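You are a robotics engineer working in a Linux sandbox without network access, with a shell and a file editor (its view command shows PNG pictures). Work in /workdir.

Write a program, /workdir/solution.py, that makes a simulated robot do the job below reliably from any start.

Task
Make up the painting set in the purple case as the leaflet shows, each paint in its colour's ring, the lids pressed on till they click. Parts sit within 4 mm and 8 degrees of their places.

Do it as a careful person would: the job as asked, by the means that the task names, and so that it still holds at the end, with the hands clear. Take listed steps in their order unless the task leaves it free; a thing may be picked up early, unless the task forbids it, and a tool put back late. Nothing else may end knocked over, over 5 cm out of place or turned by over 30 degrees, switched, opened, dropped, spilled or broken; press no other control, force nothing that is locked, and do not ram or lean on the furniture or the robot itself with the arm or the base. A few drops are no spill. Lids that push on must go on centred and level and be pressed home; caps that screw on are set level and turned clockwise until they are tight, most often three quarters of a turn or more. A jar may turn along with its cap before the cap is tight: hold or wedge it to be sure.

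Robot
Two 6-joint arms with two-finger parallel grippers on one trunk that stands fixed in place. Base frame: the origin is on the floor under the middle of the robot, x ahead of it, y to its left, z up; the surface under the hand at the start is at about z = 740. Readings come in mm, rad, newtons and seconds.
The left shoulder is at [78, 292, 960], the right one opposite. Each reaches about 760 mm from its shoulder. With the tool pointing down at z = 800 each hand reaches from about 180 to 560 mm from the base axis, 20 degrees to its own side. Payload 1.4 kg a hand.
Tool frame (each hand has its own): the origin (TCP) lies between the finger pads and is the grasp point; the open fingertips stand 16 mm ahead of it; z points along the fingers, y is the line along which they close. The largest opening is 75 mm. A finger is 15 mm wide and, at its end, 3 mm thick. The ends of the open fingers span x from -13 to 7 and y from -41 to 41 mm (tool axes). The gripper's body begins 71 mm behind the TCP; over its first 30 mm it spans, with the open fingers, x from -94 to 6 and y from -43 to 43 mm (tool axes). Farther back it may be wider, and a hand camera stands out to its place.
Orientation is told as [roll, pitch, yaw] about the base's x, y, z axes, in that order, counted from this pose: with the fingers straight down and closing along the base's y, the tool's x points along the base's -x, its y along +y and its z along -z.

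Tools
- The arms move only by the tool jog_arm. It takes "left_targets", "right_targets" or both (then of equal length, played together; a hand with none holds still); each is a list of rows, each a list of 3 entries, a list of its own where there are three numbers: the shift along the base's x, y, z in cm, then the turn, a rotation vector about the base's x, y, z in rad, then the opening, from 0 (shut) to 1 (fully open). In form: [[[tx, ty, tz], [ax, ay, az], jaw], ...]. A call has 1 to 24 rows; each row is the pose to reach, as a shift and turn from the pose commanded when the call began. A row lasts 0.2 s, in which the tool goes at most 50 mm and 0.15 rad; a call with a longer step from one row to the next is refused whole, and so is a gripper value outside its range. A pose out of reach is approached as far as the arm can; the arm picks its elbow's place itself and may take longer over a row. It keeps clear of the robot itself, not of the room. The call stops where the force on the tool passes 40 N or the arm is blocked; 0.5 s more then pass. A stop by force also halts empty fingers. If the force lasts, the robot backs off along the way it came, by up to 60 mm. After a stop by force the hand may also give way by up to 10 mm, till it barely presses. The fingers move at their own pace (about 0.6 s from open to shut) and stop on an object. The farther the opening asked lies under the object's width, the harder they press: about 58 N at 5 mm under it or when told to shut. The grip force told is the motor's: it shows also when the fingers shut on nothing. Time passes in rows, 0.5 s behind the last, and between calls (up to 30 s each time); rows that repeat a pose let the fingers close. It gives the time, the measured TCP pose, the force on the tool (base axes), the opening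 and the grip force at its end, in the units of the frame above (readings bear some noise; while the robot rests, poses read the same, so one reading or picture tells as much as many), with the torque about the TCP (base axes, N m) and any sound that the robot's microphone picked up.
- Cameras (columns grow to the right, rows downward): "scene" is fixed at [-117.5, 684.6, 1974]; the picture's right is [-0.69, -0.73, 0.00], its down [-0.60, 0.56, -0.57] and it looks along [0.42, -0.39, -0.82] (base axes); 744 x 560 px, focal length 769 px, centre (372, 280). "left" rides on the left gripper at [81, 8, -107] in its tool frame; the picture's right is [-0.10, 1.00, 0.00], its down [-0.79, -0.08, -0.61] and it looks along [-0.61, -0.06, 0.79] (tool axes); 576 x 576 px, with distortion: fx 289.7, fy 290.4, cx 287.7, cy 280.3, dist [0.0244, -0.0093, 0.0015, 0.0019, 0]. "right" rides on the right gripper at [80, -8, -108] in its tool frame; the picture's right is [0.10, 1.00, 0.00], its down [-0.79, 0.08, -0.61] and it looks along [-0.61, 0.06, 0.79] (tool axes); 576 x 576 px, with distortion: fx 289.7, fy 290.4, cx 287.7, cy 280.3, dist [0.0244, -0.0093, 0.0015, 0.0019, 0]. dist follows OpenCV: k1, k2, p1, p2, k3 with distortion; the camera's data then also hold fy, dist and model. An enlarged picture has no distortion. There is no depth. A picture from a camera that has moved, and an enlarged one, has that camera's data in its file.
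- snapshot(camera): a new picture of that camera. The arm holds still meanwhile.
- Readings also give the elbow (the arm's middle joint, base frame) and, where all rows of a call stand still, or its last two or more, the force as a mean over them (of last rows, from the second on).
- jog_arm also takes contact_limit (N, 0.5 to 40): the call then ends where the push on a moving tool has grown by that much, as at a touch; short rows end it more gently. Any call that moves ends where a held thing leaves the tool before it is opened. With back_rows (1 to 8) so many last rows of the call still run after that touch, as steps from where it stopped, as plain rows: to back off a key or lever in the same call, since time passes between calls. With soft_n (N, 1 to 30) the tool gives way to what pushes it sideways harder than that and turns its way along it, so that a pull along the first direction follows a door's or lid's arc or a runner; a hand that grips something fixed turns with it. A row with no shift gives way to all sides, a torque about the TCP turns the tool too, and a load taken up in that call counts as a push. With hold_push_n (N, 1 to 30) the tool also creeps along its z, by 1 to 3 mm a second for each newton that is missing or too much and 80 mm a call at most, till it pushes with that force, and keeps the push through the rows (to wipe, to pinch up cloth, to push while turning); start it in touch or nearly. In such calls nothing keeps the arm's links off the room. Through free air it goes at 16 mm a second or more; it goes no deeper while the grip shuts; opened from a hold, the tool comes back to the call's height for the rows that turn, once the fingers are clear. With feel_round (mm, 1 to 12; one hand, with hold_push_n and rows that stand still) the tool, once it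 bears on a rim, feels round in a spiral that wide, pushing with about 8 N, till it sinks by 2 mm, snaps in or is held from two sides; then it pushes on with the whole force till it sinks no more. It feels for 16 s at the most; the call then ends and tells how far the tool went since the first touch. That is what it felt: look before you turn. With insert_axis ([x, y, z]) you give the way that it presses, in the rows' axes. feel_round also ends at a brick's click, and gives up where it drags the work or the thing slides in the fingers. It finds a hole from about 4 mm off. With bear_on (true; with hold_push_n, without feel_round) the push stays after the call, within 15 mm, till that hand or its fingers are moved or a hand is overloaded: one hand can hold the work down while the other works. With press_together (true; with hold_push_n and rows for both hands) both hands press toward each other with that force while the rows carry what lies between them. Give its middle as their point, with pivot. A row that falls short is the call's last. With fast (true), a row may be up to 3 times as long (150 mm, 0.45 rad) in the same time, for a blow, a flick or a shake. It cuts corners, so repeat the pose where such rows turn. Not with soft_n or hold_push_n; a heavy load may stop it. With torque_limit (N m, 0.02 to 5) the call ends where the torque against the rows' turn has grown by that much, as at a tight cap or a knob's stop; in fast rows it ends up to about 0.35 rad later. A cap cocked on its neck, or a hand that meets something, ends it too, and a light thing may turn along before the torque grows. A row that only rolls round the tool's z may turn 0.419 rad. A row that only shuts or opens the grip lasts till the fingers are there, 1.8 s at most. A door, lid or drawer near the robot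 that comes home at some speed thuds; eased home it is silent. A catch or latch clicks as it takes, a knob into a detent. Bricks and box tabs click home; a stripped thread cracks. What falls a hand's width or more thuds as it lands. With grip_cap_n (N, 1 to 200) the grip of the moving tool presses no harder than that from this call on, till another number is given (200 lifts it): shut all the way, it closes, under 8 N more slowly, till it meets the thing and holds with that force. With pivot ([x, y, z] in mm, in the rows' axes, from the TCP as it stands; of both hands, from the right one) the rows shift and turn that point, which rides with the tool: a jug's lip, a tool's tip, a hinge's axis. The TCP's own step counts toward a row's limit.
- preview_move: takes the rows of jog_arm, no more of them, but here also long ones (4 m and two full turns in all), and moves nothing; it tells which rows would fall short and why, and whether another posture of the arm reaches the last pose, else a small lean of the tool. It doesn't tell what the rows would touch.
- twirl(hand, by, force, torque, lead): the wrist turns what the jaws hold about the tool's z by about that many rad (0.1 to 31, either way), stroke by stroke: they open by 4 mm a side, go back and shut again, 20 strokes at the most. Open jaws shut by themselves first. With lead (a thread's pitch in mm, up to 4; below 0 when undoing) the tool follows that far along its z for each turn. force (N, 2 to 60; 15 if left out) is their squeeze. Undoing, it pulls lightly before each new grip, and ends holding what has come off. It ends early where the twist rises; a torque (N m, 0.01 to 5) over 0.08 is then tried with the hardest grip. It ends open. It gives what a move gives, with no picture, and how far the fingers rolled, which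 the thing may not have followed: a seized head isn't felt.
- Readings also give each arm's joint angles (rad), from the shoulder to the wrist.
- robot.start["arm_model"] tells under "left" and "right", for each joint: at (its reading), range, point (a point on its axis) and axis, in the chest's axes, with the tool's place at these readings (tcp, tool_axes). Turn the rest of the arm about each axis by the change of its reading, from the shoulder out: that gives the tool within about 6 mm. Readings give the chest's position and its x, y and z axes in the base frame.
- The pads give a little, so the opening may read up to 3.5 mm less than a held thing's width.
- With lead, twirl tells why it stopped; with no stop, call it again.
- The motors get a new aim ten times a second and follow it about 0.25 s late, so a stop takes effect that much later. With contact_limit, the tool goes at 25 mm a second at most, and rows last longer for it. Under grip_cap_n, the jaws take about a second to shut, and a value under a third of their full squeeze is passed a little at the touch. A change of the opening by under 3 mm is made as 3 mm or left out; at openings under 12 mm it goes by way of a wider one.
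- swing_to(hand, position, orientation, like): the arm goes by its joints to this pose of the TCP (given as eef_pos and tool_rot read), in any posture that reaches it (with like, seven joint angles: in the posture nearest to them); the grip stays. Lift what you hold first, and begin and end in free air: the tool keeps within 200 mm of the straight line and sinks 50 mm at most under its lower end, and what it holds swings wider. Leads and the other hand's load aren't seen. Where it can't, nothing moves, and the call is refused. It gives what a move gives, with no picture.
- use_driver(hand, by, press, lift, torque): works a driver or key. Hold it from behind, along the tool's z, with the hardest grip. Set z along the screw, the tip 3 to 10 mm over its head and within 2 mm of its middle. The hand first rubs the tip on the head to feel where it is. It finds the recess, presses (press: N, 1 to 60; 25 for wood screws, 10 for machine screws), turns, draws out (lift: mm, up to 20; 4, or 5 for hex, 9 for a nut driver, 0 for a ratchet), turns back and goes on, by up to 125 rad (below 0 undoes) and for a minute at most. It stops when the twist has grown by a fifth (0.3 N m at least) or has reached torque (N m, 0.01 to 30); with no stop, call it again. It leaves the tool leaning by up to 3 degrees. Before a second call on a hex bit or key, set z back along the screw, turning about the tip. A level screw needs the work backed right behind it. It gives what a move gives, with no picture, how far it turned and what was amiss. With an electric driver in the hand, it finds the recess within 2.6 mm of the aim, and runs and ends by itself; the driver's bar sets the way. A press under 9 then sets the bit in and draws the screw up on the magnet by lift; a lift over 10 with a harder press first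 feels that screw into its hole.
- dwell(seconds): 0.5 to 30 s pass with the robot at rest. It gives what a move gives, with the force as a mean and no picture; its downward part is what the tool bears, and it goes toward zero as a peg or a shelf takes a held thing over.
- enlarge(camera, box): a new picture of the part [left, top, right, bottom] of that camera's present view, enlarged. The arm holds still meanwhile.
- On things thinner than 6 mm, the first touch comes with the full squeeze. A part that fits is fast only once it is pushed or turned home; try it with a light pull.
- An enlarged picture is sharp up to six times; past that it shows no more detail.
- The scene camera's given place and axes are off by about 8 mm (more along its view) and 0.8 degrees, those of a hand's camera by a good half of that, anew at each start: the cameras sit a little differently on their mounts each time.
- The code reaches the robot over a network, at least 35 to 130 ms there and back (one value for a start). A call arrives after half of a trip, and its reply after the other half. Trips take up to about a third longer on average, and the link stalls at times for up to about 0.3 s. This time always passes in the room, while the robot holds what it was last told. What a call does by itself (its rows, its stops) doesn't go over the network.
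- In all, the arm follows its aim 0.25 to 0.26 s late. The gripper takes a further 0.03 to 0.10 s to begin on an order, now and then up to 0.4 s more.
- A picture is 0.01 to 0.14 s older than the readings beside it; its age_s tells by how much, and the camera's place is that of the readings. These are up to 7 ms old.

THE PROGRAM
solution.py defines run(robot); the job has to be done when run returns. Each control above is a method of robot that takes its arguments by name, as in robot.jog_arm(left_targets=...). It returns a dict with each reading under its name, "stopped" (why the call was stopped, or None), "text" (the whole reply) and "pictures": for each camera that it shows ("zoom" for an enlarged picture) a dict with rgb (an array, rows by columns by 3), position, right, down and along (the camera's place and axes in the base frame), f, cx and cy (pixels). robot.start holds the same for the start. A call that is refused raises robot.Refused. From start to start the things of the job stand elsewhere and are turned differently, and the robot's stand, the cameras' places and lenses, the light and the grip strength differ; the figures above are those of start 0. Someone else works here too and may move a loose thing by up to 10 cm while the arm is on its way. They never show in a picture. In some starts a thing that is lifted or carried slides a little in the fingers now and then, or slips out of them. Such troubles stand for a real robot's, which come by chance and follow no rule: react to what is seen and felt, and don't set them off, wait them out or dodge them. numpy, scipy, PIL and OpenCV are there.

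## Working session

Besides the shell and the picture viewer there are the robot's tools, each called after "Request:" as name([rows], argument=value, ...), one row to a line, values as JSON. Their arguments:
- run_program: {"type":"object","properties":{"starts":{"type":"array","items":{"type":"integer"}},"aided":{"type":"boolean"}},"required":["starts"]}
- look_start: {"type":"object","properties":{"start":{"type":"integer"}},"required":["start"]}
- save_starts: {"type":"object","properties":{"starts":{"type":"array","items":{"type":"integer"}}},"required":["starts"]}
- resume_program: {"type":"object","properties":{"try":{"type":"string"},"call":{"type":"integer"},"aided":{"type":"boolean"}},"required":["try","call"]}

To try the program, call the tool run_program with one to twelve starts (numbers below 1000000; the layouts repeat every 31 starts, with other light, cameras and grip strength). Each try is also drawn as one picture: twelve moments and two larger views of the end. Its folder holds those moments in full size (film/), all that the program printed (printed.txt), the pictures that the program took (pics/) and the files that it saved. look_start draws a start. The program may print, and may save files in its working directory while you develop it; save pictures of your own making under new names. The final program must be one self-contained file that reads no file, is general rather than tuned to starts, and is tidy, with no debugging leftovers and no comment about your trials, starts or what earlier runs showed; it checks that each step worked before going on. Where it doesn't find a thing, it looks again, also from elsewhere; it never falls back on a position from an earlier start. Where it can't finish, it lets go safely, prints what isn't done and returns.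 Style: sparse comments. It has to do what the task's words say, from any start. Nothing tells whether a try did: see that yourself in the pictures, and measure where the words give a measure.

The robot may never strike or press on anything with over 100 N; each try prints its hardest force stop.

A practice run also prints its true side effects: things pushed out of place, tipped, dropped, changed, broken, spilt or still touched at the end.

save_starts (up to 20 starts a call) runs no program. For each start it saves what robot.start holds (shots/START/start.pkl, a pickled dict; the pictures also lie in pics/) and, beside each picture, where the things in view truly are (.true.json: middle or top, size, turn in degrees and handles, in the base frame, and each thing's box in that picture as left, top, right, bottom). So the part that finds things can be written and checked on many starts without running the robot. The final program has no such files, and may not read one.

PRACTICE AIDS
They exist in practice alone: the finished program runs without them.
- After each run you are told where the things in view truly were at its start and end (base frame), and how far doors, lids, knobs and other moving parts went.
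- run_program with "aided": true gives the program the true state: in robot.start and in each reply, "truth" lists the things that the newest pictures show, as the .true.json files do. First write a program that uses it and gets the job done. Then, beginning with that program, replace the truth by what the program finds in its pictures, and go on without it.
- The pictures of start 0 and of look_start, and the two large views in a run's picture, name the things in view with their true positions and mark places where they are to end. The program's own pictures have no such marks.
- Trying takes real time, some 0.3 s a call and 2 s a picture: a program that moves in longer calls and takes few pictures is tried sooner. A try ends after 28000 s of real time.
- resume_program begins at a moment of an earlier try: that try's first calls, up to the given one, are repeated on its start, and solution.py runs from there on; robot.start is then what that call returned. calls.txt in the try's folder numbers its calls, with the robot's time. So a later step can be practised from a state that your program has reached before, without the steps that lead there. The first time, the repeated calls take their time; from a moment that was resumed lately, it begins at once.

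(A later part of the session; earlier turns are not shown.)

View /tmp/m.png

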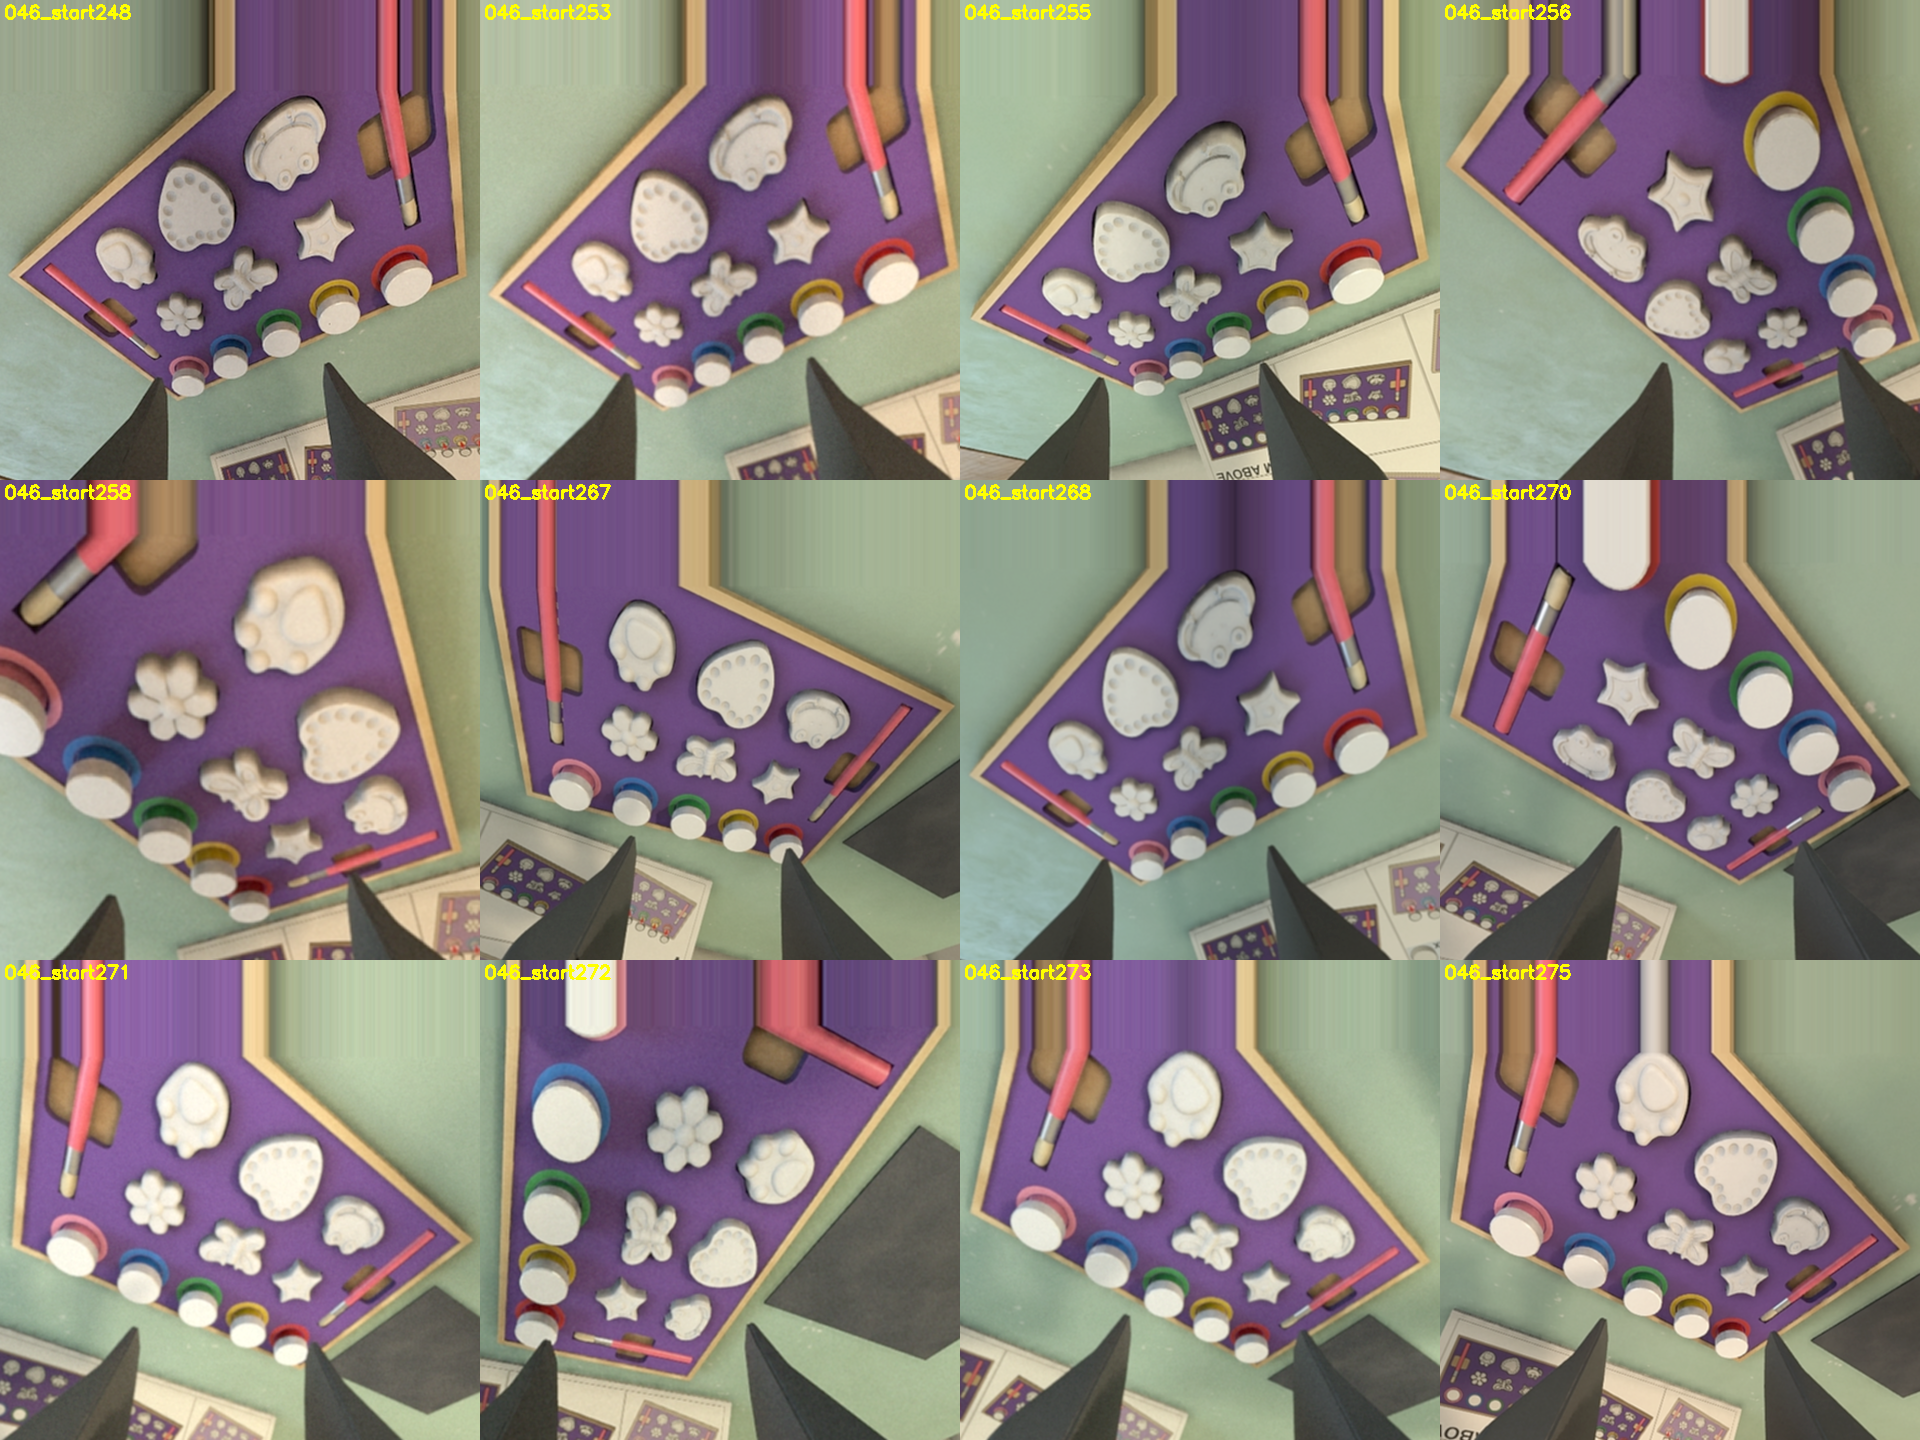

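```bash
cd /workdir && ls src dev runs | head -150 && wc -l src/* && grep EDGE runs/046_start267/notes.txt | head -40
```

```text
dev:
__pycache__
ar.py
bm.py
bm2.py
bs.py
bs2.py
build.py
bv.py
bx.py
by.py
by2.py
by3.py
by4.py
c1.py
c2.py
c3.py
c4.py
c5.py
c6.py
c7.py
cal.pkl
cam.py
cl.py
common.py
core.py
cr.py
cv.py
d1.py
drv.py
ds.py
e1.py
e2.py
e3.py
e4.py
e5.py
e6.py
e7.py
eb.py
ed.py
ed_.py
ef.py
endv.py
f1.py
far.py
ff.py
fh.py
final_045.py
fing.pkl
g1.py
ga.py
gp.py
gs.py
gz.py
head.py
ih.py
ih2.py
ih3.py
k1.py
k2.py
k3.py
kin.py
l1.py
l2.py
l3.py
l4.py
l5.py
l6.py
l7.py
lf.py
lim.py
lo.py
lp.py
lp2.py
lp3.py
lw.py
ly.py
m1.py
m2.py
m3.py
m4.py
m5.py
mg.py
mis.py
mis2.py
mkshapes.py
mont.py
ms.py
n154.py
n24.py
n25.py
nb.py
nf.py
nn.sh
oor.py
p1.py
p2.py
p3.py
p4.py
p5.py
pb.py
pf.py
pf2.py
ph.py
pk.py
plot.py
pockets.pkl
pp.py
q1.py
q2.py
rec.py
rp.py
se.py
sh.py
sh2.py
sl.py
slips.py
sn.py
src_018
src_022
src_024
src_025
src_026
src_027
src_036
src_037
src_039
src_041
src_043
src_046
src_old
st.py
st2.py
sv.py
tail.py
tm.py
top.py
tr.py
tv.py
tx.py
tx2.py
tx3.py
un.py
unused.py
up1.py
x_body.py
x_body2.py
x_drag.py
x_peek.py
x_rows.py
   133 src/10_base.py
    30 src/15_shapes.py
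   151 src/20_view.py
   145 src/30_case.py
    80 src/35_gripper.py
   400 src/36_parts.py
   187 src/40_arm.py
   196 src/50_rig.py
   197 src/55_world.py
   281 src/57_plan.py
   254 src/60_sight.py
   540 src/70_job.py
  2594 total
[55] EDGE frog u [-1.  -0.2] end [ 0.5  0.3 -5.5] [ 0.4 -0.1 -0.1]
[68] EDGE star u [-0.9  0.4] end [ 1.1  0.6 -8.7] [0.2 0.4 0.2]
[82] EDGE paw u [-0.4  0.9] end [ 0.1  1.4 -6.1] [0.4 0.4 0.1]
[95] EDGE daisy u [-0.7  0.7] end [-0.2  1.4 -7. ] [0.5 0.4 0.4]
[116] EDGE butterfly u [-0.9 -0.4] end [ 0.6  1.2 -6.8] [ 0.5 -0.2  0. ]
[131] EDGE heart u [-1.  -0.2] end [-0.2  1.4 -6.6] [0.7 0.1 0. ]
[145] EDGE brush u [-1.  -0.2] end [ 0.3  0.6 -7.5] [ 0.5 -0.1 -0.2]
[159] EDGE brush u [-1.  -0.2] end [ 0.3  1.6 -8.2] [0.4 0.1 0.2]
[176] EDGE green u [-0.9 -0.4] end [ 0.5 -0.2 -8.4] [-0.4  0.2 -0.2]
[191] EDGE pink u [-0.9  0.5] end [ 0.3 -1.9 -9.5] [-0.4  0.4  0.1]
[207] EDGE red u [-0.8 -0.5] end [-0.7 -0.1 -9.4] [-0.6  0.1 -0.1]
[221] EDGE blue u [-0.1 -1. ] end [ 0.6  0.8 -9.1] [ 2.3 -0.4 -0.2]
[235] EDGE yellow u [-1.   0.1] end [ 1.8 -2.3 -9.7] [-0.4 -0.1 -0.4]
[250] EDGE lid u [-1.   0.1] end [-2.4 -1.  -2.5] [-0.8 -3.   0.2]
[254] EDGE lid u [-1.   0.1] end [-2.3 -1.2 -2.3] [-0.8 -3.2 -0.1]
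[258] EDGE lid u [-1.   0.1] end [-1.2 -1.2 -2.8] [-1.1 -3.  -0.1]
[262] EDGE lid u [-1.   0.1] end [-1.4  0.4 -2.5] [-1.  -2.7  0. ]
[266] EDGE lid u [-1.   0.1] end [-4.4  1.  -2.5] [-1.  -2.8 -0. ]
[270] EDGE lid u [-1.   0.1] end [ 1.7 -1.4 -8.7] [-0.8 -2.5 -0.1]
[284] EDGE lid u [-0.9  0.5] end [ 0.2 -0.9 -2.2] [-0.5 -0.3  0.1]
[288] EDGE lid u [-0.9  0.5] end [-1.  -0.5 -2.5] [-0.1 -0.2  0. ]
[292] EDGE lid u [-0.9  0.5] end [-0.7 -0.1 -1.9] [-0.3  0.  -0. ]
[296] EDGE lid u [-0.9  0.5] end [ 1.3 -1.1 -8.7] [-0.4  0.3 -0.1]
[310] EDGE lid u [-0.9 -0.4] end [ 1.  -0.8 -9.2] [-0.2  0.  -0.1]
[326] EDGE lid u [-1.   0.1] end [-0.2 -0.3 -1.8] [-0.6 -0.6 -0.2]
[330] EDGE lid u [-1.   0.1] end [-0.2 -0.5 -2. ] [-0.5 -0.2 -0.2]
[334] EDGE lid u [-1.   0.1] end [ 0.8 -1.1 -8.6] [-0.4  0.3 -0.2]
[350] EDGE lid u [-0.8 -0.5] end [ 0.1  0.2 -8.8] [-0.4 -0.4 -0.1]
```

```bash
cd /workdir && cat src/70_job.py
```

```text
STEPS = (list(FIGURES), ["brush"], list(PAINTS), ["lid"])
GRIP, POISE = 25.0, 12.0
# How a part is edged in: its tip in degrees, mm short of the wall, and the pushes to the wall and down in N.
EDGING = {"brush": (3.0, 3.5, 0.8, 0.6), "lid": (11.0, -2.5, -0.6, 1.2), "other": (9.0, 2.5, 1.0, 0.7)}
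# Row by row: mm below the mouth, and the shares of these four.
STROKE = np.array([[0.5, 1, 1, 0, 0], [0.5, 1, 1, 0, 0.6], [0.5, 1, 1, 0, 1], [0.7, 1, 0.6, 0.3, 1],
                   [1, 1, 0.2, 0.7, 1], [1, 1, 0, 1, 1], [1, 1, 0, 1, 1], [1.5, 0.8, 0, 1, 1], [2, 0.55, 0, 1, 1],
                   [3, 0.3, 0, 0.8, 1], [5, 0.1, 0, 0.5, 1], [8, 0, 0, 0.2, 0.8], [9, 0, 0, 0, 0.6]])
# Stroke by stroke: mm by which to aim beyond the place, as distance is what the camera judges worst.
BEYOND = (0, -1.5, 0, 1.5, -3, 3)


def ready(hand):
    return pose((320, 300 * SIDE[hand], 930), attitude(0, 10 * DEG))


def mouth(model):
    """How far above its end a part meets its place."""
    return 9.5 if model.name == "lid" else FOAM - FLOOR


def tipped(T, u, shift, degrees):
    """T shifted along the level direction u, with its edge on that side tipped down."""
    return nudged(T, np.r_[shift * u, degrees * DEG * np.cross(UP, u)])


def succeeds(label, action, *arguments):
    try:
        action(*arguments)
    except (Setback, np.linalg.LinAlgError) as setback:
        print(f"{label}: {setback}")
        note("SETBACK", label, str(setback)[:30])  # dev
        return False
    return True


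class Job:
    """One arm works at a time; `held` is the pose in its tool frame of what it holds."""

    def __init__(self, robot):
        self.rig = Rig(robot)
        self.cal = self.rig.cal
        self.world = World(self.cal)
        self.sight = Sight(self.rig, self.world)
        self.planner = Planner(self.world)
        self.hand, self.held, self.first_case = None, None, None

    # Getting about

    def use(self, hand):
        """Brings this arm out over the table, or none, and the other out of its way."""
        if self.hand not in (None, hand):
            self.travel(ready(self.hand))
            self.rig.go(self.hand, PARKED)
            self.hand = None
        if hand != self.hand:
            self.hand = hand
            self.rig.go(hand, self.cal.joints(hand, ready(hand))[0])

    def stations(self, T, part=None, jaw=0.0):
        """The way up, across and down to a tool pose, no higher than needed."""
        hand, here = self.hand, self.rig.tool(self.hand)
        P = self.planner.points(hand, np.eye(4), max(self.rig.opening(hand), jaw))
        if part:
            P = np.r_[P, apply(self.held, body_points(part.model))]
        H = cv2.dilate(self.world.heights(part), disc(6))
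        for detour, z in itertools.product((False, True), np.arange(TABLE + 20, TABLE + 200, 7.0)):
            tops = [raised(S, max(z - S[2, 3], 0)) for S in (here, T)]
            if detour:
                tops.insert(1, sweep(hand, *tops, 3)[1])
                tops[1][0, 3] = 380
            way = np.concatenate([sweep(hand, A, B, 40) for A, B in zip(tops, tops[1:])])
            if self.world.clearance(H, apply(self.cal.tool(hand, self.rig.joints(hand, way)), P)).min() > 14:
                break
        return tops[int(tops[0][2, 3] < here[2, 3] + 1):] + [T] * int(tops[-1][2, 3] > T[2, 3] + 1)

    def travel(self, T, rest=0):
        self.rig.move(self.hand, *self.stations(T, jaw=75), jaw=75, rest=rest)

    def rise(self, height, jaw=None):
        rig, hand = self.rig, self.hand
        rig.play(hand, np.r_[[rig.sent(hand)] * 2, rig.route(hand, [raised(rig.tool(hand), height)], 15)], jaw)

    # Looking

    def close_up(self, model, T, margin=1.5):
        return self.rig.look_at(self.hand, apply(T, body_points(model) * [margin, margin, 1]))

    def vantage(self, hand, xy, distance, heading, tilt):
        """A tool pose within reach from which a spot shows clear of the fingers, or None."""
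        target, mount = np.r_[xy, TABLE], self.cal.mount(hand)
        d, H = target - root(hand), self.world.heights()
        for f, lean, more in itertools.product((1, 0.7, 0.4), (0, 12, -12, 24, -24, -36, -48), (0, 40)):
            R = attitude(np.arctan2(d[1], d[0]) + heading * f * DEG, (tilt + lean) * DEG)
            T = pose(target - R @ apply(mount, (distance + more) * unit(np.array([0, -0.42, 1]))), R)
            q, spare = self.cal.joints(hand, T)
            free = T[2, 3] > TABLE + 110 and self.world.clearance(H, self.planner.points(hand, T, 75.0)) > 40
            eye = (T @ mount)[:3, 3]
            free &= norm((T[:3, 3] - root(hand))[:2]) > 200 and eye[0] > 140
            free &= not behind_platform(eye, target - [45, 0, 0] - eye)
            if free and spare > 12 and (abs(q - (LOW + HIGH) / 2) < (HIGH - LOW) / 2 - 0.03).all():
                return T
        return None

    def overlook(self, xy, heading=0):
        """A picture of a spot from a hand above it, or None."""
        for hand in sorted(SIDE, key=lambda h: norm(root(h)[:2] - xy) - 200 * (h == self.hand)):
            T = self.vantage(hand, xy, 300, heading, 15)
            if T is not None:
                self.use(hand)
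                self.travel(T, rest=4)
                return self.rig.look(hand)
        return None

    def spot_case(self, view):
        """Looks for the case anywhere in a view."""
        T = view and find_case(view, self.cal.camera(view))
        if T is None:
            return False
        self.cal.x[40:] = T[0, 3], T[1, 3], yaw_of(T)
        self.cal.loosen_case(40)
        closer = self.rig.look_at(view.name, self.sight.round_case())
        return self.sight.case(closer, self.sight.bodies(), rough=True) is not None

    def locate_case(self):
        self.use(None)
        if not (self.spot_case(self.rig.look("scene")) or
                any(self.spot_case(self.overlook(np.array([420.0, y]))) for y in (0, 200, -200))):
            raise Setback("the case was not found")

    def calibrate(self, hand):
        self.use(hand)
        fingers = 0
        for heading, tilt, distance in ((0, 20, 360), (70, 10, 300), (35, 45, 330), (-35, 45, 330), (-70, 10, 300)):
            T = self.vantage(hand, self.cal.case()[:2, 3], distance, heading, tilt)
            if T is not None:
                self.rig.move(hand, T, rest=4)
                view = self.rig.look(hand)
                if self.sight.case(view, rough=True) is None:
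                    self.spot_case(view)
                fingers += fingers < 2 and self.sight.fingers(view)

    def survey(self):
        """Looks over the table with the scene camera, tile by tile."""
        self.use(None)
        world, size = self.world, np.array([240.0, 440.0])
        lows = [np.array([x, y]) for x in 130 + size[0] * np.arange(3) for y in -610 + size[1] * np.arange(3)]
        tile = rectangle(-55, size[0] + 55, -55, size[1] + 55)
        views = [self.rig.look_at("scene", tile + [*low, TABLE]) for low in lows]
        world.seen[:] = False
        for view in views + [self.rig.look("scene")] * (world.leaflet is None):
            world.chart(view, self.cal.camera(view))
        if world.leaflet is None:
            world.find_leaflet()
        for view, low in zip(views, lows):
            self.sight.scan(view, low - 70, low + size + 70)

    def look_for(self, part, xy, heading=0):
        view = self.overlook(xy, heading)
        if view:
            self.world.chart(view, self.cal.camera(view))
            self.sight.scan(view, xy - 230, xy + 230)
            if part.pose is None:
                self.sight.seek(view, part, xy)
        return part.pose is not None

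    def search(self, part):
        """Looks where the part was last, then from afar, then all over the table and on the case."""
        world, case = self.world, self.cal.case()[:2, 3]
        if part.near is not None:
            if self.look_for(part, part.near) or self.look_for(part, part.near, 45):
                return
            self.survey()
        spots = vec(*np.meshgrid((220, 390, 560, 730), np.arange(-600, 601, 150))).reshape(-1, 2)
        spots = list(spots[world.behind_leaflet(spots) < 0])
        while spots and part.pose is None:
            spots.sort(key=lambda xy: world.unseen(xy) / 10 - norm(xy - (case if part.near is None else part.near)))
            self.look_for(part, spots.pop())
        if part.pose is None and not self.look_for(part, case):
            part.setbacks += 2
            raise Setback("it was not found")

    def in_place(self, parts):
        """Those of the parts that show in their places, from one side or another."""
        seen = []
        for heading in (0, 50, -50):
            view = len(seen) < len(parts) and self.overlook(self.cal.case()[:2, 3], heading)
            if view and (self.sight.case(view, self.sight.bodies()) is not None or self.spot_case(view)):
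                seen += [p for p in parts if p not in seen and self.sight.seated(view, p.model, p.place)]
        return seen

    # Taking

    def plan(self, part, before=None):
        move = self.planner.plan(part, self.world.places(part.model.name), self.hand, before)
        if move is None:
            part.setbacks += 2
            raise Setback("there is no way to take it")
        note("PLAN", part.model.name, part.xy, move.hand, np.arccos(-move.grasp[2, 2]) / DEG, getattr(move, "place", "drag"), move.cost)  # dev
        return move

    def approach(self, part):
        """Brings the open hand over the part and sights it there till it is seen at rest; gives the move to make."""
        move = self.plan(part)
        for _ in range(5):
            self.use(move.hand)
            first, hover, jaw = part.xy, self.planner.lookout(move.hand, part.pose @ move.grasp), max(move.opening, 50)
            if not self.rig.arrive(move.hand, *self.stations(hover, jaw=jaw), jaw=jaw):
                part.tried.append(hover[:3, :3])
                move = self.plan(part)
                continue
            for margin in (3.0, 2.0, 2.0):
                last, T = part.pose, self.sight.lying(self.close_up(part.model, part.pose, margin), part)
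                if T is None:
                    part.tried.append(hover[:3, :3])
                    raise Setback("it is not where it was")
                self.world.put(part, T)
                if margin < 3 and norm(between(last, part.pose)[:2]) < 2.5:
                    break
            else:
                continue
            move = self.plan(part, move if norm(part.xy - first) < 20 else None)
            T = part.pose @ move.grasp
            off = between(hover, self.planner.lookout(move.hand, T))
            if move.hand == self.hand and norm(off[:3]) < 12 and norm(off[3:]) < 6 * DEG:
                if not self.planner.hidden(move.hand, T) or self.rig.arrive(move.hand, raised(T, HOVER)):
                    return move
        raise Setback("the hand does not come to rest over it")

    def descend(self, part, move, top=HOVER):
        """Comes down from the hover, and does so again while the hand is seen to be off its mark."""
        rig, hand, rows = self.rig, self.hand, np.zeros((0, 6))
        for _ in range(3):
            T = part.pose @ move.grasp
            rig.play(hand, np.r_[rows, rig.descent(hand, T, top)], move.opening)
            hidden = self.planner.hidden(hand, T)
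            seen = part.pose if hidden else self.sight.in_jaws(self.close_up(part.model, part.pose), part)
            if seen is None:
                raise Setback("it does not show between the fingers")
            part.pose, tool = settled(seen), rig.tool(hand)
            off = between(tool, part.pose @ move.grasp)
            across = off[:3] @ tool[:3, 1]
            note("around", off[:3], across, off[3:] / DEG, "miss", between(tool, T)[:3], rig.miss[:3])  # dev
            amiss = norm((off[:3] - across * tool[:3, 1]) * [1, 1, 1.3])
            if amiss < 2.6 and abs(across) < 4 and norm(off[3:]) < 7 * DEG:
                return
            if norm(off[:3]) > 25 or norm(off[3:]) > 30 * DEG:
                raise Setback("it is not between the fingers")
            rig.miss[:3] += 0.8 * between(tool, T)[:3].clip(-6, 6)
            top, rows = 30, rig.route(hand, [raised(tool, 30)], 15)
        if off[2] < -3.8:
            raise Setback("something holds the hand up")

    def pick(self, part, move):
        """Grips the part, and does so again higher up where the fingers would meet the foam too soon."""
        rig, hand = self.rig, self.hand
        for left in (2, 1, 0):
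            rig.grip(hand, GRIP)
            note("gripped", rig.opening(hand), move.width, rig.state[hand + "_gripper_force"])  # dev
            if not -5 < (rig.opening(hand) - move.width) / (3 if upset(part.pose) else 1) < 4:
                raise Setback("the fingers missed it")
            self.held = inv(rig.tool(hand)) @ part.pose
            self.held[1, 3] = inv(move.grasp)[1, 3]
            if not self.planner.hidden(hand, rig.tool(hand)):
                self.sight_hold(part)
            lack = self.lack_of_room(part) if move.place and left else 0
            if lack <= 0:
                return
            note("REGRIP", part.model.name, lack)  # dev
            part.pose = level(rig.tool(hand) @ self.held, part.pose[2, 3])
            self.held, move.grasp = None, raised(move.grasp, min(0.7 * lack + 1.2, 4))
            self.rise(30, move.opening)
            self.descend(part, move, 30)

    def lack_of_room(self, part):
        """By how many mm the fingers sit too low on the held part to take it far enough into its hole."""
        if part.model.name in COUNTS:
            return 0.0
        return mouth(part.model) - short_of_home(part.model) - finger_room(self.held, self.rig.opening(self.hand))

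    def sight_hold(self, part):
        """Takes note of how the part sits in the fingers; gives the picture, or None where it does not show."""
        view = self.close_up(part.model, self.rig.tool(self.hand) @ self.held)
        held = self.sight.in_hand(view, part, self.held)
        if held is None:
            return None
        self.held = held
        return view

    def drag(self, part, move):
        """Draws the part along in short strokes, for as long as it is seen to follow."""
        rig, hand = self.rig, self.hand
        T, first = raised(part.pose @ move.grasp, -move.GAP), part.pose
        for stroke in range(3):
            way = move.STROKE * (stroke + np.array([[0, 0, 0, 0, 0.15, 0.5, 0.85, 1, 1]]).T)
            bear = move.FORCE * (0.4 * (way > 0) * move.pull - UP)
            bear[:2] *= 1 if stroke else np.array([[0], [0.5]])
            q = rig.joints(hand, pose(rig.miss[:3] + way * move.pull) @ T)
            rig.play(hand, rig.led(q + rig.push(hand, q, (0, 0, 16), bear)))
            part.pose = led = pose((rig.tool(hand) - T)[:3, 3] * [1, 1, 0]) @ first
            seen = self.sight.in_jaws(self.close_up(part.model, part.pose, 2), part)
            note("DRAG", part.model.name, "tool", (rig.tool(hand) - T)[:3, 3], "part", None if seen is None else between(first, seen) * [1, 1, 1, 57, 57, 57])  # dev
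            if seen is not None:
                part.pose = level(seen, first[2, 3])
            if seen is None or norm(between(led, seen)[:2]) > 7:
                break
        self.rise(40)
        if between(first, part.pose)[:3] @ move.pull < 5:
            raise Setback("it does not follow the fingertips")

    # Placing

    def carry(self, part, T):
        self.rig.arrive(self.hand, *self.stations(T @ inv(self.held), part), step=35)

    def check_hold(self, move):
        if abs(self.rig.opening(self.hand) - move.width) > 8:
            raise Setback("it has left the fingers")

    def release(self):
        self.held = None
        self.rise(40, self.rig.opening(self.hand) + RELEASE)

    def set_down(self, part, goal):
        rig, hand = self.rig, self.hand
        self.carry(part, raised(goal, 20))
        if self.sight_hold(part) is None and rig.opening(hand) < 5:
            raise Setback("it does not show in the fingers")
        rig.play(hand, rig.descent(hand, raised(goal, -3) @ inv(self.held), 23))
        T = pose(np.r_[(rig.tool(hand) @ self.held)[:2, 3], goal[2, 3]], goal[:3, :3])
        part.pose = T if slant(T) > 65 else level(T, self.world.ground(part.model, T))
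        rig.play(hand, [rig.sent(hand)] * 2, rig.opening(hand) + RELEASE)
        self.release()

    def low_side(self, part, move, tip, attempt):
        """The level direction, square to the grip, in which the part's leading edge is to lie, and its tip."""
        top, maps = raised(self.cal.case() @ move.goal, mouth(part.model)), self.planner.maps(part)
        ahead = unit(np.cross((top @ inv(self.held))[:3, 1], UP))
        sides = np.array([ahead, -ahead])
        # Pushes are to undo the case's drift; a brush leads with its handle, as the bristles would climb the wall.
        bias = sides @ (self.cal.case() - self.first_case)[:3, 3] / 10
        bias[(sides @ top[:3, 1] > 0) & (part.model.name == "brush")] = np.inf
        for tip in (tip, tip / 2, 0):
            T = np.array([raised(tipped(top, u, 0, tip), 2) for u in sides]) @ inv(self.held)
            costs = self.planner.strain(self.hand, T, move.width, maps, -1) + bias
            note("sides", costs)  # dev
            if np.isfinite(costs).any():
                return sides[costs.argsort()[attempt // 2 % 2 if costs.max() < 20 else 0]], tip
        raise Setback("its place is out of reach with this hold")

    def poise(self, part, move, offset):
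        """Holds the part over its place, at `offset` of the mouth; gives the mouth's pose as it shows from there."""
        rig, hand, model = self.rig, self.hand, part.model
        top, from_above = raised(move.goal, mouth(model)), False
        for left in (2, 1, 0):
            self.carry(part, offset(self.cal.case() @ top))
            view = self.sight_hold(part)
            if view is None:
                raise Setback("it does not show in the fingers")
            now = rig.tool(hand) @ self.held
            self.cal.loosen_case(0 if from_above else 1)
            case = self.sight.case(rig.look(hand), self.sight.bodies(part) + [(model, now)])
            if case is None and left and not from_above:
                from_above = True
                self.sight_from_above(part)
                continue
            case = self.cal.case() if case is None else case
            off = between(now, offset(case @ top))
            if norm(off[:3]) < 7 and norm(off[3:]) < 6 * DEG:
                break
        note("poise", off[:3], off[3:] / DEG, "miss", rig.miss[:3])  # dev
        end = self.sight.under_lid(view, case @ move.goal, now) if model.name == "lid" else case @ move.goal
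        return raised(end, mouth(model))

    def sight_from_above(self, part):
        """Rises and finds the case anew, where it does not show from low over it."""
        rig, hand = self.rig, self.hand
        rig.arrive(hand, raised(rig.tool(hand), 60))
        self.cal.loosen_case(3)
        bodies = self.sight.bodies(part) + [(part.model, rig.tool(hand) @ self.held)]
        if self.sight.case(rig.look(hand), bodies) is None:
            if not any(self.spot_case(rig.look(name)) for name in ("scene", hand)):
                raise Setback("the case is not where it was")

    def edge_in(self, part, move, attempt, aside):
        """One stroke: dips the leading edge, slides it to the wall and levels the part as it sinks.

        Aims `aside` mm along the grip. Gives where the part has got to from the mouth of its place."""
        rig, hand, model = self.rig, self.hand, part.model
        tip, short, across, down = EDGING.get(model.name, EDGING["other"])
        u, tip = self.low_side(part, move, tip, attempt)
        top = self.poise(part, move, lambda T: raised(tipped(T, u, -short, tip), POISE))
        grip = rig.tool(hand)[:3, 1]
        goal = pose(aside * grip + BEYOND[attempt] * np.cross(grip, UP)) @ top
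        # A nearly straight arm cannot level the part all the way.
        least = np.clip((10 - self.cal.joints(hand, goal @ inv(self.held))[1]) / 3.5, 0, 3)
        T = np.array([raised(tipped(goal, u, -short * s, max(tip * t, least)), -depth) for depth, t, s, _, _ in STROKE])
        T = T @ inv(self.held)
        q = rig.joints(hand, pose(rig.miss[:3]) @ T)
        q = q + rig.push(hand, q, self.held[:3, 3], across * STROKE[:, 3:4] * u - down * STROKE[:, 4:] * UP)
        succeeds(model.name, rig.play, hand, np.r_[rig.descent(hand, T[0], POISE + STROKE[0, 0]), rig.led(q)])
        self.check_hold(move)
        end = between(top, rig.tool(hand) @ self.held)
        note("EDGE", model.name, "u", u[:2], "end", end[:3], end[3:] / DEG)  # dev
        return end[:3]

    def press(self, move):
        """Bears straight down on the held lid, harder each time; gives whether it has clicked."""
        rig, hand, clicks = self.rig, self.hand, self.rig.clicks
        for force in (22, 28, 34):
            bear = rig.push(hand, rig.q(hand), self.held[:3, 3], -force * UP)
            rows = rig.sent(hand) + np.array([0, 0, 0.3, 0.6, 0.85, 1, 1, 0.6, 0.25, 0])[:, None] * bear
            note("PRESS", force)  # dev
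            # A lid that is home holds the arm up, which may end the call.
            with contextlib.suppress(Setback):
                rig.play(hand, rows, 0, grip_cap_n=200)
            if rig.clicks > clicks:
                return True
            self.check_hold(move)
        return False

    def insert(self, part, move):
        rig, lid, clicks = self.rig, part.model.name == "lid", self.rig.clicks
        aside = 0.0
        for attempt in range(len(BEYOND)):
            end = self.edge_in(part, move, attempt, aside)
            sunk, aside = end[2] < -3.2, np.clip(aside - 0.6 * end @ rig.tool(self.hand)[:3, 1], -3, 3)
            if (rig.clicks > clicks or sunk and self.press(move)) if lid else sunk:
                break
            if self.lack_of_room(part) > 1.5:
                raise Setback("the fingers sit too low on it")
            if attempt and end[2] > 5:
                raise Setback("something is in the way")
        else:
            raise Setback("it does not go home")
        part.pose, part.place = self.cal.case() @ move.goal, move.place
        self.release()
        view = rig.look(self.hand)
        self.cal.loosen_case(2)
        self.sight.case(view, self.sight.bodies())
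        if not (self.sight.seated(view, part.model, part.place) or lid or self.in_place([part])):
            part.lose()
            raise Setback("it does not show in its place")

    # The job

    def transfer(self, part):
        """Takes the part to its place, or a stage nearer to it."""
        move = self.approach(part)
        part.tried.append((part.pose @ move.grasp)[:3, :3])
        self.descend(part, move)
        if isinstance(move, Drag):
            self.drag(part, move)
        elif move.place:
            self.pick(part, move)
            self.insert(part, move)
        else:
            self.pick(part, move)
            self.set_down(part, move.goal)
        part.tried.pop()

    def recover(self, part=None):
        """Lifts the hand clear and puts back what it still holds; the part is then to be looked for."""
        rig, hand = self.rig, self.hand
        if hand:
            self.rise(40, rig.opening(hand) + RELEASE if self.held is None else 0)
        if self.held is not None and rig.opening(hand) < 5:
            part.pose, self.held = level(rig.tool(hand) @ self.held), None
        if self.held is not None:
            self.set_down(part, self.planner.refuge(hand, part, self.held))
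            self.locate_case()
        if part and not part.place:
            part.lose()

    def urgency(self, part):
        """Missing parts come first, then far ones, while the case is low, then those beside the arm in use."""
        if part.pose is None:
            return -(part.setbacks // 3), np.inf
        return -(part.setbacks // 3), part.range * 10 if part.range > 640 else SIDE[self.hand or "left"] * part.xy[1]

    def next_part(self):
        for names in STEPS:
            todo = [p for p in self.world.kit if p.model.name in names and not p.place and p.setbacks < 6]
            todo = [p for p in todo if self.world.places(p.model.name)]
            if todo:
                return max(todo, key=self.urgency)
        return None

    def work(self, part):
        if not succeeds(part.model.name, self.search if part.pose is None else self.transfer, part):
            part.setbacks += 1
            any(succeeds(part.model.name, self.recover, part) for _ in range(3))
            self.held = None
            if part.setbacks > 1:
                succeeds("review", self.review)

    def prepare(self):
        self.recover()
        for hand in SIDE:
            self.rig.go(hand, PARKED)
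        self.hand = None
        self.locate_case()
        for hand in SIDE:
            self.calibrate(hand)
        self.first_case = self.cal.case()
        self.survey()
        for part in self.world.kit:
            if part.pose is None:
                self.work(part)

    def review(self):
        """Looks the set over; what does not show in its place is to be done again."""
        lidded = [p.place for p in self.world.parts if p.model.name == "lid"]
        parts = [p for p in self.world.parts if p.place and not (p.model.name in PAINTS and p.place in lidded)]
        seen = self.in_place(parts)
        amiss = [p for p in parts if p not in seen]
        for part in amiss:
            if part.model.name != "lid":
                part.lose()
        if amiss:
            raise Setback("not seen in place: " + ", ".join(p.model.name for p in amiss))

    def run(self):
        if any(succeeds("start", self.prepare) for _ in range(3)):
            for _ in range(3):
                for part in itertools.islice(iter(self.next_part, None), 70):
                    self.work(part)
                if succeeds("review", self.review) and all(part.place for part in self.world.kit):
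                    break
                for part in self.world.kit:
                    part.setbacks = min(part.setbacks, 3)
        any(succeeds("end", self.use, None) for _ in range(3))
        undone = [p.model.name for p in self.world.kit if not p.place]
        print("Not done: " + ", ".join(undone) if undone else "The set is made up.")


def run(robot):
    Job(robot).run()
```

```bash
cd /workdir && cat src/40_arm.py src/10_base.py
```

```text
LOW = np.array([-2.58, -1.53, 0.27, -1.53, 0.06, -2.05])
HIGH = np.array([3.0, 2.05, 3.05, 1.53, 3.08, 2.05])
TOOL = np.array([44.0, 0.0, 166.3])
PARKED = np.array([-1.75, -0.5, 2.0, 1.5, np.pi / 2, 0.0])
STRAIGHT, FOLD = np.arctan2(60, 245), np.array([0, -0.489, 1, -0.511, 0, 0])
FLEX = np.array([0.0, 0.036, 0.023, 0.64, 1.25, 0.0]) * DEG
# The box that carries the arms, and balls (x, y, z, radius) that cover the open left hand, its fingers first.
PLATFORM = np.array([[-76.0, -440, 795], [162, 440, 860]])
BALLS = np.array([(-3, 32, 1, 20), (-3, -32, 1, 20), (0, 47, -47, 19), (0, -47, -47, 19), (-79, 47, -66, 22),
                  (-79, -47, -66, 22), (-38, 23, -57, 39), (-38, -23, -57, 39), (89, 10, -123, 16), (-30, 9, -172, 46)])


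def root(hand):
    return np.array([60.0, 300.0 * SIDE[hand], 960.0])


def links(hand, q):
    s = SIDE[hand]
    steps = [pose(root(hand), rz(-s * q[..., 0])), pose((20, 0, 0), ry(q[..., 1])), pose((0, 0, 264), ry(q[..., 2])),
             pose((-60, 0, 245), ry(q[..., 3])), pose((0, 0, 74), rx(-s * (q[..., 4] - np.pi / 2))),
             pose(R=rz(-s * q[..., 5])) @ pose(TOOL)]
    for i in range(1, 6):
        steps[i] = steps[i - 1] @ steps[i]
    return steps


def forward(hand, q):
    return links(hand, q)[-1]


def inverse(hand, T):
    """Joint angles for tool poses, and by how many mm the stretched arm would overreach them."""
    s, R = SIDE[hand], T[..., :3, :3]
    w = T[..., :3, 3] - R @ TOOL - root(hand)
    azimuth = np.arctan2(w[..., 1], w[..., 0])
    M = rz(-azimuth) @ R
    pitch, side = np.arctan2(M[..., 0, 2], M[..., 2, 2]) % (2 * np.pi), -np.arcsin(M[..., 1, 2].clip(-1, 1))
    N = rx(-side) @ ry(-pitch) @ M
    u, v = norm(w[..., :2]) - 20 - 74 * np.sin(pitch), w[..., 2] - 74 * np.cos(pitch)
    upper, fore = 264.0, np.hypot(60, 245)
    bend = np.arccos(((u * u + v * v - upper ** 2 - fore ** 2) / (2 * upper * fore)).clip(-1, 1))
    q2 = np.arctan2(u, v) - np.arctan2(fore * np.sin(bend), upper + fore * np.cos(bend))
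    q3 = bend + STRAIGHT
    q = vec(-s * azimuth, q2, q3, pitch - q2 - q3, np.pi / 2 - s * side, -s * np.arctan2(N[..., 1, 0], N[..., 0, 0]))
    return q, upper + fore - np.hypot(u, v)


def flex(hand, q):
    """How far the links' weight bends each joint beyond its reading."""
    L = links(hand, q)
    joints = [T[..., :3, 3] for T in L]
    middles = [(A + B) / 2 for A, B in zip(joints[1:4], joints[2:5])]
    middles += [(L[4] @ [0, 0, 20, 1])[..., :3], (L[5] @ [-39, 0, -96, 1])[..., :3]]
    bent = np.zeros(q.shape)
    for j in range(1, 5):
        lever = sum(w * (p - joints[j]) for p, w in zip(middles[j - 1:], (11.8, 9.8, 4.4, 3.9, 5.9)[j - 1:]))
        axis = -SIDE[hand] * L[j][..., :3, 0] if j == 4 else L[j][..., :3, 1]
        bent[..., j] = (np.cross(lever, -UP) * axis).sum(-1) / 1000 * FLEX[j]
    return bent


def crowding(hand, T, opening):
    """By how many mm a read tool pose must go forward for the hand to clear the platform and the arm's column."""
    P = apply(T, BALLS[:, :3] * [1, SIDE[hand], 1])
    shut = SIDE[hand] * (37.5 - np.maximum(opening, 50) / 2)[..., None] * T[..., :3, 1]
    P[..., :2, :] -= np.stack([shut, -shut], -2)
    x, y, z = np.moveaxis(P, -1, 0)
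    r, (_, _, low), (front, half, top) = BALLS[:, 3], *PLATFORM

    def ahead(radius, aside):
        return np.sqrt((radius ** 2 - aside ** 2).clip(0)) - 5 * (aside - radius).clip(0)

    platform = front + ahead(r, np.hypot((abs(y) - half).clip(0), np.maximum(z - top, low - z).clip(0)))
    column = root(hand)[0] + ahead(r + 64, np.hypot(abs(y) - 300, (z - root(hand)[2]).clip(0)))
    return (np.maximum(platform, column) - x).max(-1)


def behind_platform(eye, rays):
    t = [(corner + way * 6 - eye) / rays for corner, way in zip(PLATFORM, (-1, 1))]
    return np.minimum(*t).max(-1).clip(0) < np.maximum(*t).min(-1)


def attitude(heading, tilt=0.0, lean=0.0):
    """The tool's axes: facing `heading`, the closing line leaning, the fingers tilted forward about it."""
    return rz(heading) @ rx(lean) @ ry(-tilt) @ DOWN


def polar(hand, T):
    """A tool pose as radius, azimuth, height, heading off the azimuth, tilt and lean of the closing line."""
    d, R = T[:3, 3] - root(hand), T[:3, :3] @ DOWN
    azimuth, heading = np.arctan2(d[1], d[0]), np.arctan2(-R[0, 1], R[1, 1])
    return np.array([norm(d[:2]), azimuth, T[2, 3], wrap(heading - azimuth), np.arctan2(R[2, 0], R[2, 2]),
                     np.arcsin(R[2, 1])])


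def from_polar(hand, c):
    r, azimuth, z, heading, tilt, lean = np.moveaxis(c, -1, 0)
    p = vec(r * np.cos(azimuth) + root(hand)[0], r * np.sin(azimuth) + root(hand)[1], z)
    return pose(p, attitude(azimuth + heading, tilt, lean))


def sweep(hand, A, B, n):
    """Poses from A to B, straight but for keeping off the arm's base; what is level at both ends stays level."""
    c = np.linspace(polar(hand, A), polar(hand, B), n)
    d = np.linspace(A[:2, 3], B[:2, 3], n) - root(hand)[:2]
    c[:, 0], c[:, 1] = np.maximum(norm(d), min(c[0, 0], c[-1, 0], 400)), np.arctan2(d[:, 1], d[:, 0])
    return from_polar(hand, c)


class Calibration:
    """A Kalman filter for the arms' true joint zeros, bases and camera mounts, the scene camera and the case."""
    PART = {"left": slice(0, 17), "right": slice(17, 34), "scene": slice(34, 40), "case": slice(40, 43)}

    def __init__(self, mounts):
        self.mounts = mounts
        arm = np.r_[np.array([1.8, 0.6, 0.8, 3, 2.5, 2.5]) * DEG, 24, 22, 3, 0.25 * DEG, 0.35 * DEG,
                    [4.5] * 3, [0.4 * DEG] * 3]
        self.cov = np.diag(np.r_[arm, arm, [12.0] * 3, [1.0 * DEG] * 3, 0, 0, 0] ** 2)
        self.x = np.zeros(43)
        self.x[[1, 18]], self.x[[10, 27]] = 0.65 * DEG, -1.0 * DEG
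        # The errors are large, but together they leave the tool's place within a few mm of its reading.
        for hand in SIDE:
            q = inverse(hand, pose((300, 280 * SIDE[hand], 950), DOWN))[0]
            self.learn(hand, lambda x: self.tool(hand, q, x), forward(hand, q), stiffness([2.5, 2.5, 100], 90),
                       stiffness(0.1, 1))

    def of(self, name, x=None):
        return (self.x if x is None else x)[self.PART[name]]

    def base(self, hand, x=None):
        return nudged(pose(root(hand)), np.r_[self.of(hand, x)[6:11], 0]) @ pose(-root(hand))

    def offsets(self, hand, q, x=None):
        return self.of(hand, x)[:6] + flex(hand, q)

    def shortfall(self, hand, q, x=None):
        """The reach, in mm, that the nearly straight arm lacks; it goes with the wrist's offset."""
        return abs(209 * self.of(hand, x)[3] * np.cos(q[..., 0]) + 2.5)

    def tool(self, hand, q, x=None):
        q = q + self.offsets(hand, q, x)
        bend = q[..., 2] - STRAIGHT
        truly = np.sqrt(bend ** 2 + (self.shortfall(hand, q, x) / 129) ** 2 / (bend ** 2 + 0.0155))
        return self.base(hand, x) @ forward(hand, q + (truly - bend)[..., None] * FOLD)

    def joints(self, hand, T):
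        """Joint readings for true tool poses, and how many mm of reach are left there."""
        q, spare = inverse(hand, inv(self.base(hand)) @ T)
        short, truly = self.shortfall(hand, q), q[..., 2] - STRAIGHT
        u = np.maximum(truly ** 2 + 0.0155, short / 64.5)
        bend = np.sqrt(np.maximum((u + np.sqrt((u ** 2 - (short / 64.5) ** 2).clip(0))) / 2 - 0.0155, 0.0144))
        q = q + (bend - truly)[..., None] * FOLD
        return q - self.offsets(hand, q), spare - np.maximum(short - 1, 1)

    def mount(self, hand, x=None):
        return nudged(self.mounts[hand], self.of(hand, x)[11:])

    def camera(self, view, x=None):
        if view.name == "scene":
            return nudged(view.given, self.of("scene", x))
        read = view.given @ inv(self.mounts[view.name])
        return self.tool(view.name, view.q, x) @ inv(forward(view.name, view.q)) @ read @ self.mount(view.name, x)

    def case(self, x=None):
        return flat(*self.of("case", x))

    def loosen_case(self, mm):
        self.cov[40:, 40:] += np.diag([mm, mm, mm / 120]) ** 2

    def learn(self, name, predict, seen, information, noise):
        """Takes in a seen pose; one that lies far off the prediction counts for less."""
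        cov = np.linalg.inv(information + stiffness(100, 30)) + np.linalg.inv(noise)
        x = self.x
        for _ in range(3):
            T = predict(x)
            J = np.zeros((6, len(x)))
            for i in np.r_[self.PART[name], self.PART["case"]]:
                J[:, i] = between(T, predict(x + 1e-5 * (np.arange(len(x)) == i))) / 1e-5
            off = between(T, seen) + J @ (x - self.x)
            S = J @ self.cov @ J.T + cov
            surprise = np.sqrt(off @ np.linalg.solve(S, off) / 6)
            gain = self.cov @ J.T @ np.linalg.inv(S + cov * max(surprise ** 2 / 4 - 1, 0))
            x = self.x + gain @ off
        self.x, self.cov = x, self.cov - gain @ J @ self.cov
        self.cov = (self.cov + self.cov.T) / 2
"""Makes up the painting set: figures, brushes and pots into the case, then the lids.

The cameras and arms are calibrated against the case. Each part is found by its outline, sighted again between the
fingers and over its place, edged in and looked at. Lengths are in mm; poses are 4 x 4 matrices."""
import contextlib
import copy
import functools
import itertools

import numpy as np
import cv2
from scipy.spatial.transform import Rotation

TABLE = 740.0
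SIDE = {"left": 1.0, "right": -1.0}
DOWN = np.diag([-1.0, 1.0, -1.0])
DEG = np.pi / 180
UP = np.array([0.0, 0.0, 1.0])


def turn(axis, a):
    R = np.zeros(np.shape(a) + (3, 3))
    i, j = (axis + 1) % 3, (axis + 2) % 3
    R[..., axis, axis] = 1
    R[..., i, i] = R[..., j, j] = np.cos(a)
    R[..., j, i], R[..., i, j] = np.sin(a), -np.sin(a)
    return R


def rx(a):
    return turn(0, a)


def ry(a):
    return turn(1, a)


def rz(a):
    return turn(2, a)


def expm(v):
    return cv2.Rodrigues(np.asarray(v, float))[0]


def logm(R):
    return Rotation.from_matrix(R).as_rotvec()


def vec(*parts):
    return np.stack(np.broadcast_arrays(*parts), -1).astype(float)


def pose(p=(0, 0, 0), R=np.eye(3)):
    T = np.zeros(np.broadcast_shapes(np.shape(p)[:-1], R.shape[:-2]) + (4, 4))
    T[..., :3, :3], T[..., :3, 3], T[..., 3, 3] = R, p, 1
    return T


def flat(x, y, yaw=0.0, z=TABLE):
    return pose(vec(x, y, z), rz(yaw))


def raised(T, dz):
    return pose(vec(0, 0, dz)) @ T


def inv(T):
    R = T[..., :3, :3].swapaxes(-1, -2)
    return pose(-(R @ T[..., :3, 3:])[..., 0], R)


def apply(T, P):
    if T.ndim == 2:
        return np.asarray(P) @ T[:3, :3].T + T[:3, 3]
    return np.asarray(P) @ T[..., :3, :3].swapaxes(-1, -2) + T[..., None, :3, 3]


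def nudged(T, x):
    """T shifted by x[:3] and turned about its own origin by x[3:], both in the outer frame."""
    return pose(T[:3, 3] + x[:3], expm(x[3:]) @ T[:3, :3])


def between(A, B):
    return np.r_[B[:3, 3] - A[:3, 3], logm(B[:3, :3] @ A[:3, :3].T)]


def yaw_of(T):
    return np.arctan2(T[..., 1, 0] - T[..., 0, 1], T[..., 0, 0] + T[..., 1, 1])


def slant(T):
    """By how many degrees a pose is off upright."""
    return np.arccos(T[..., 2, 2].clip(-1, 1)) / DEG


def wrap(a, period=2 * np.pi):
    return (a + period / 2) % period - period / 2


def norm(v):
    return np.linalg.norm(v, axis=-1)


def unit(v):
    return v / (norm(v)[..., None] + 1e-12)


def lifted(P, z):
    return np.c_[P, np.broadcast_to(z, len(P))]


def circle(r, n=48):
    a = np.arange(n) * 2 * np.pi / n
    return r * np.c_[np.cos(a), np.sin(a)]


def resample(P, step):
    Q = np.r_[P, P[:1]]
    s = np.r_[0, np.cumsum(norm(np.diff(Q, axis=0)))]
    t = np.linspace(0, s[-1], int(round(s[-1] / step)), endpoint=False)
    return np.c_[np.interp(t, s, Q[:, 0]), np.interp(t, s, Q[:, 1])]


def outward(P):
    t = unit(np.roll(P, -1, 0) - np.roll(P, 1, 0))
    return np.c_[t[:, 1], -t[:, 0]]


def outline(text):
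    return np.array(text.split(), float).reshape(-1, 2) / 10
```

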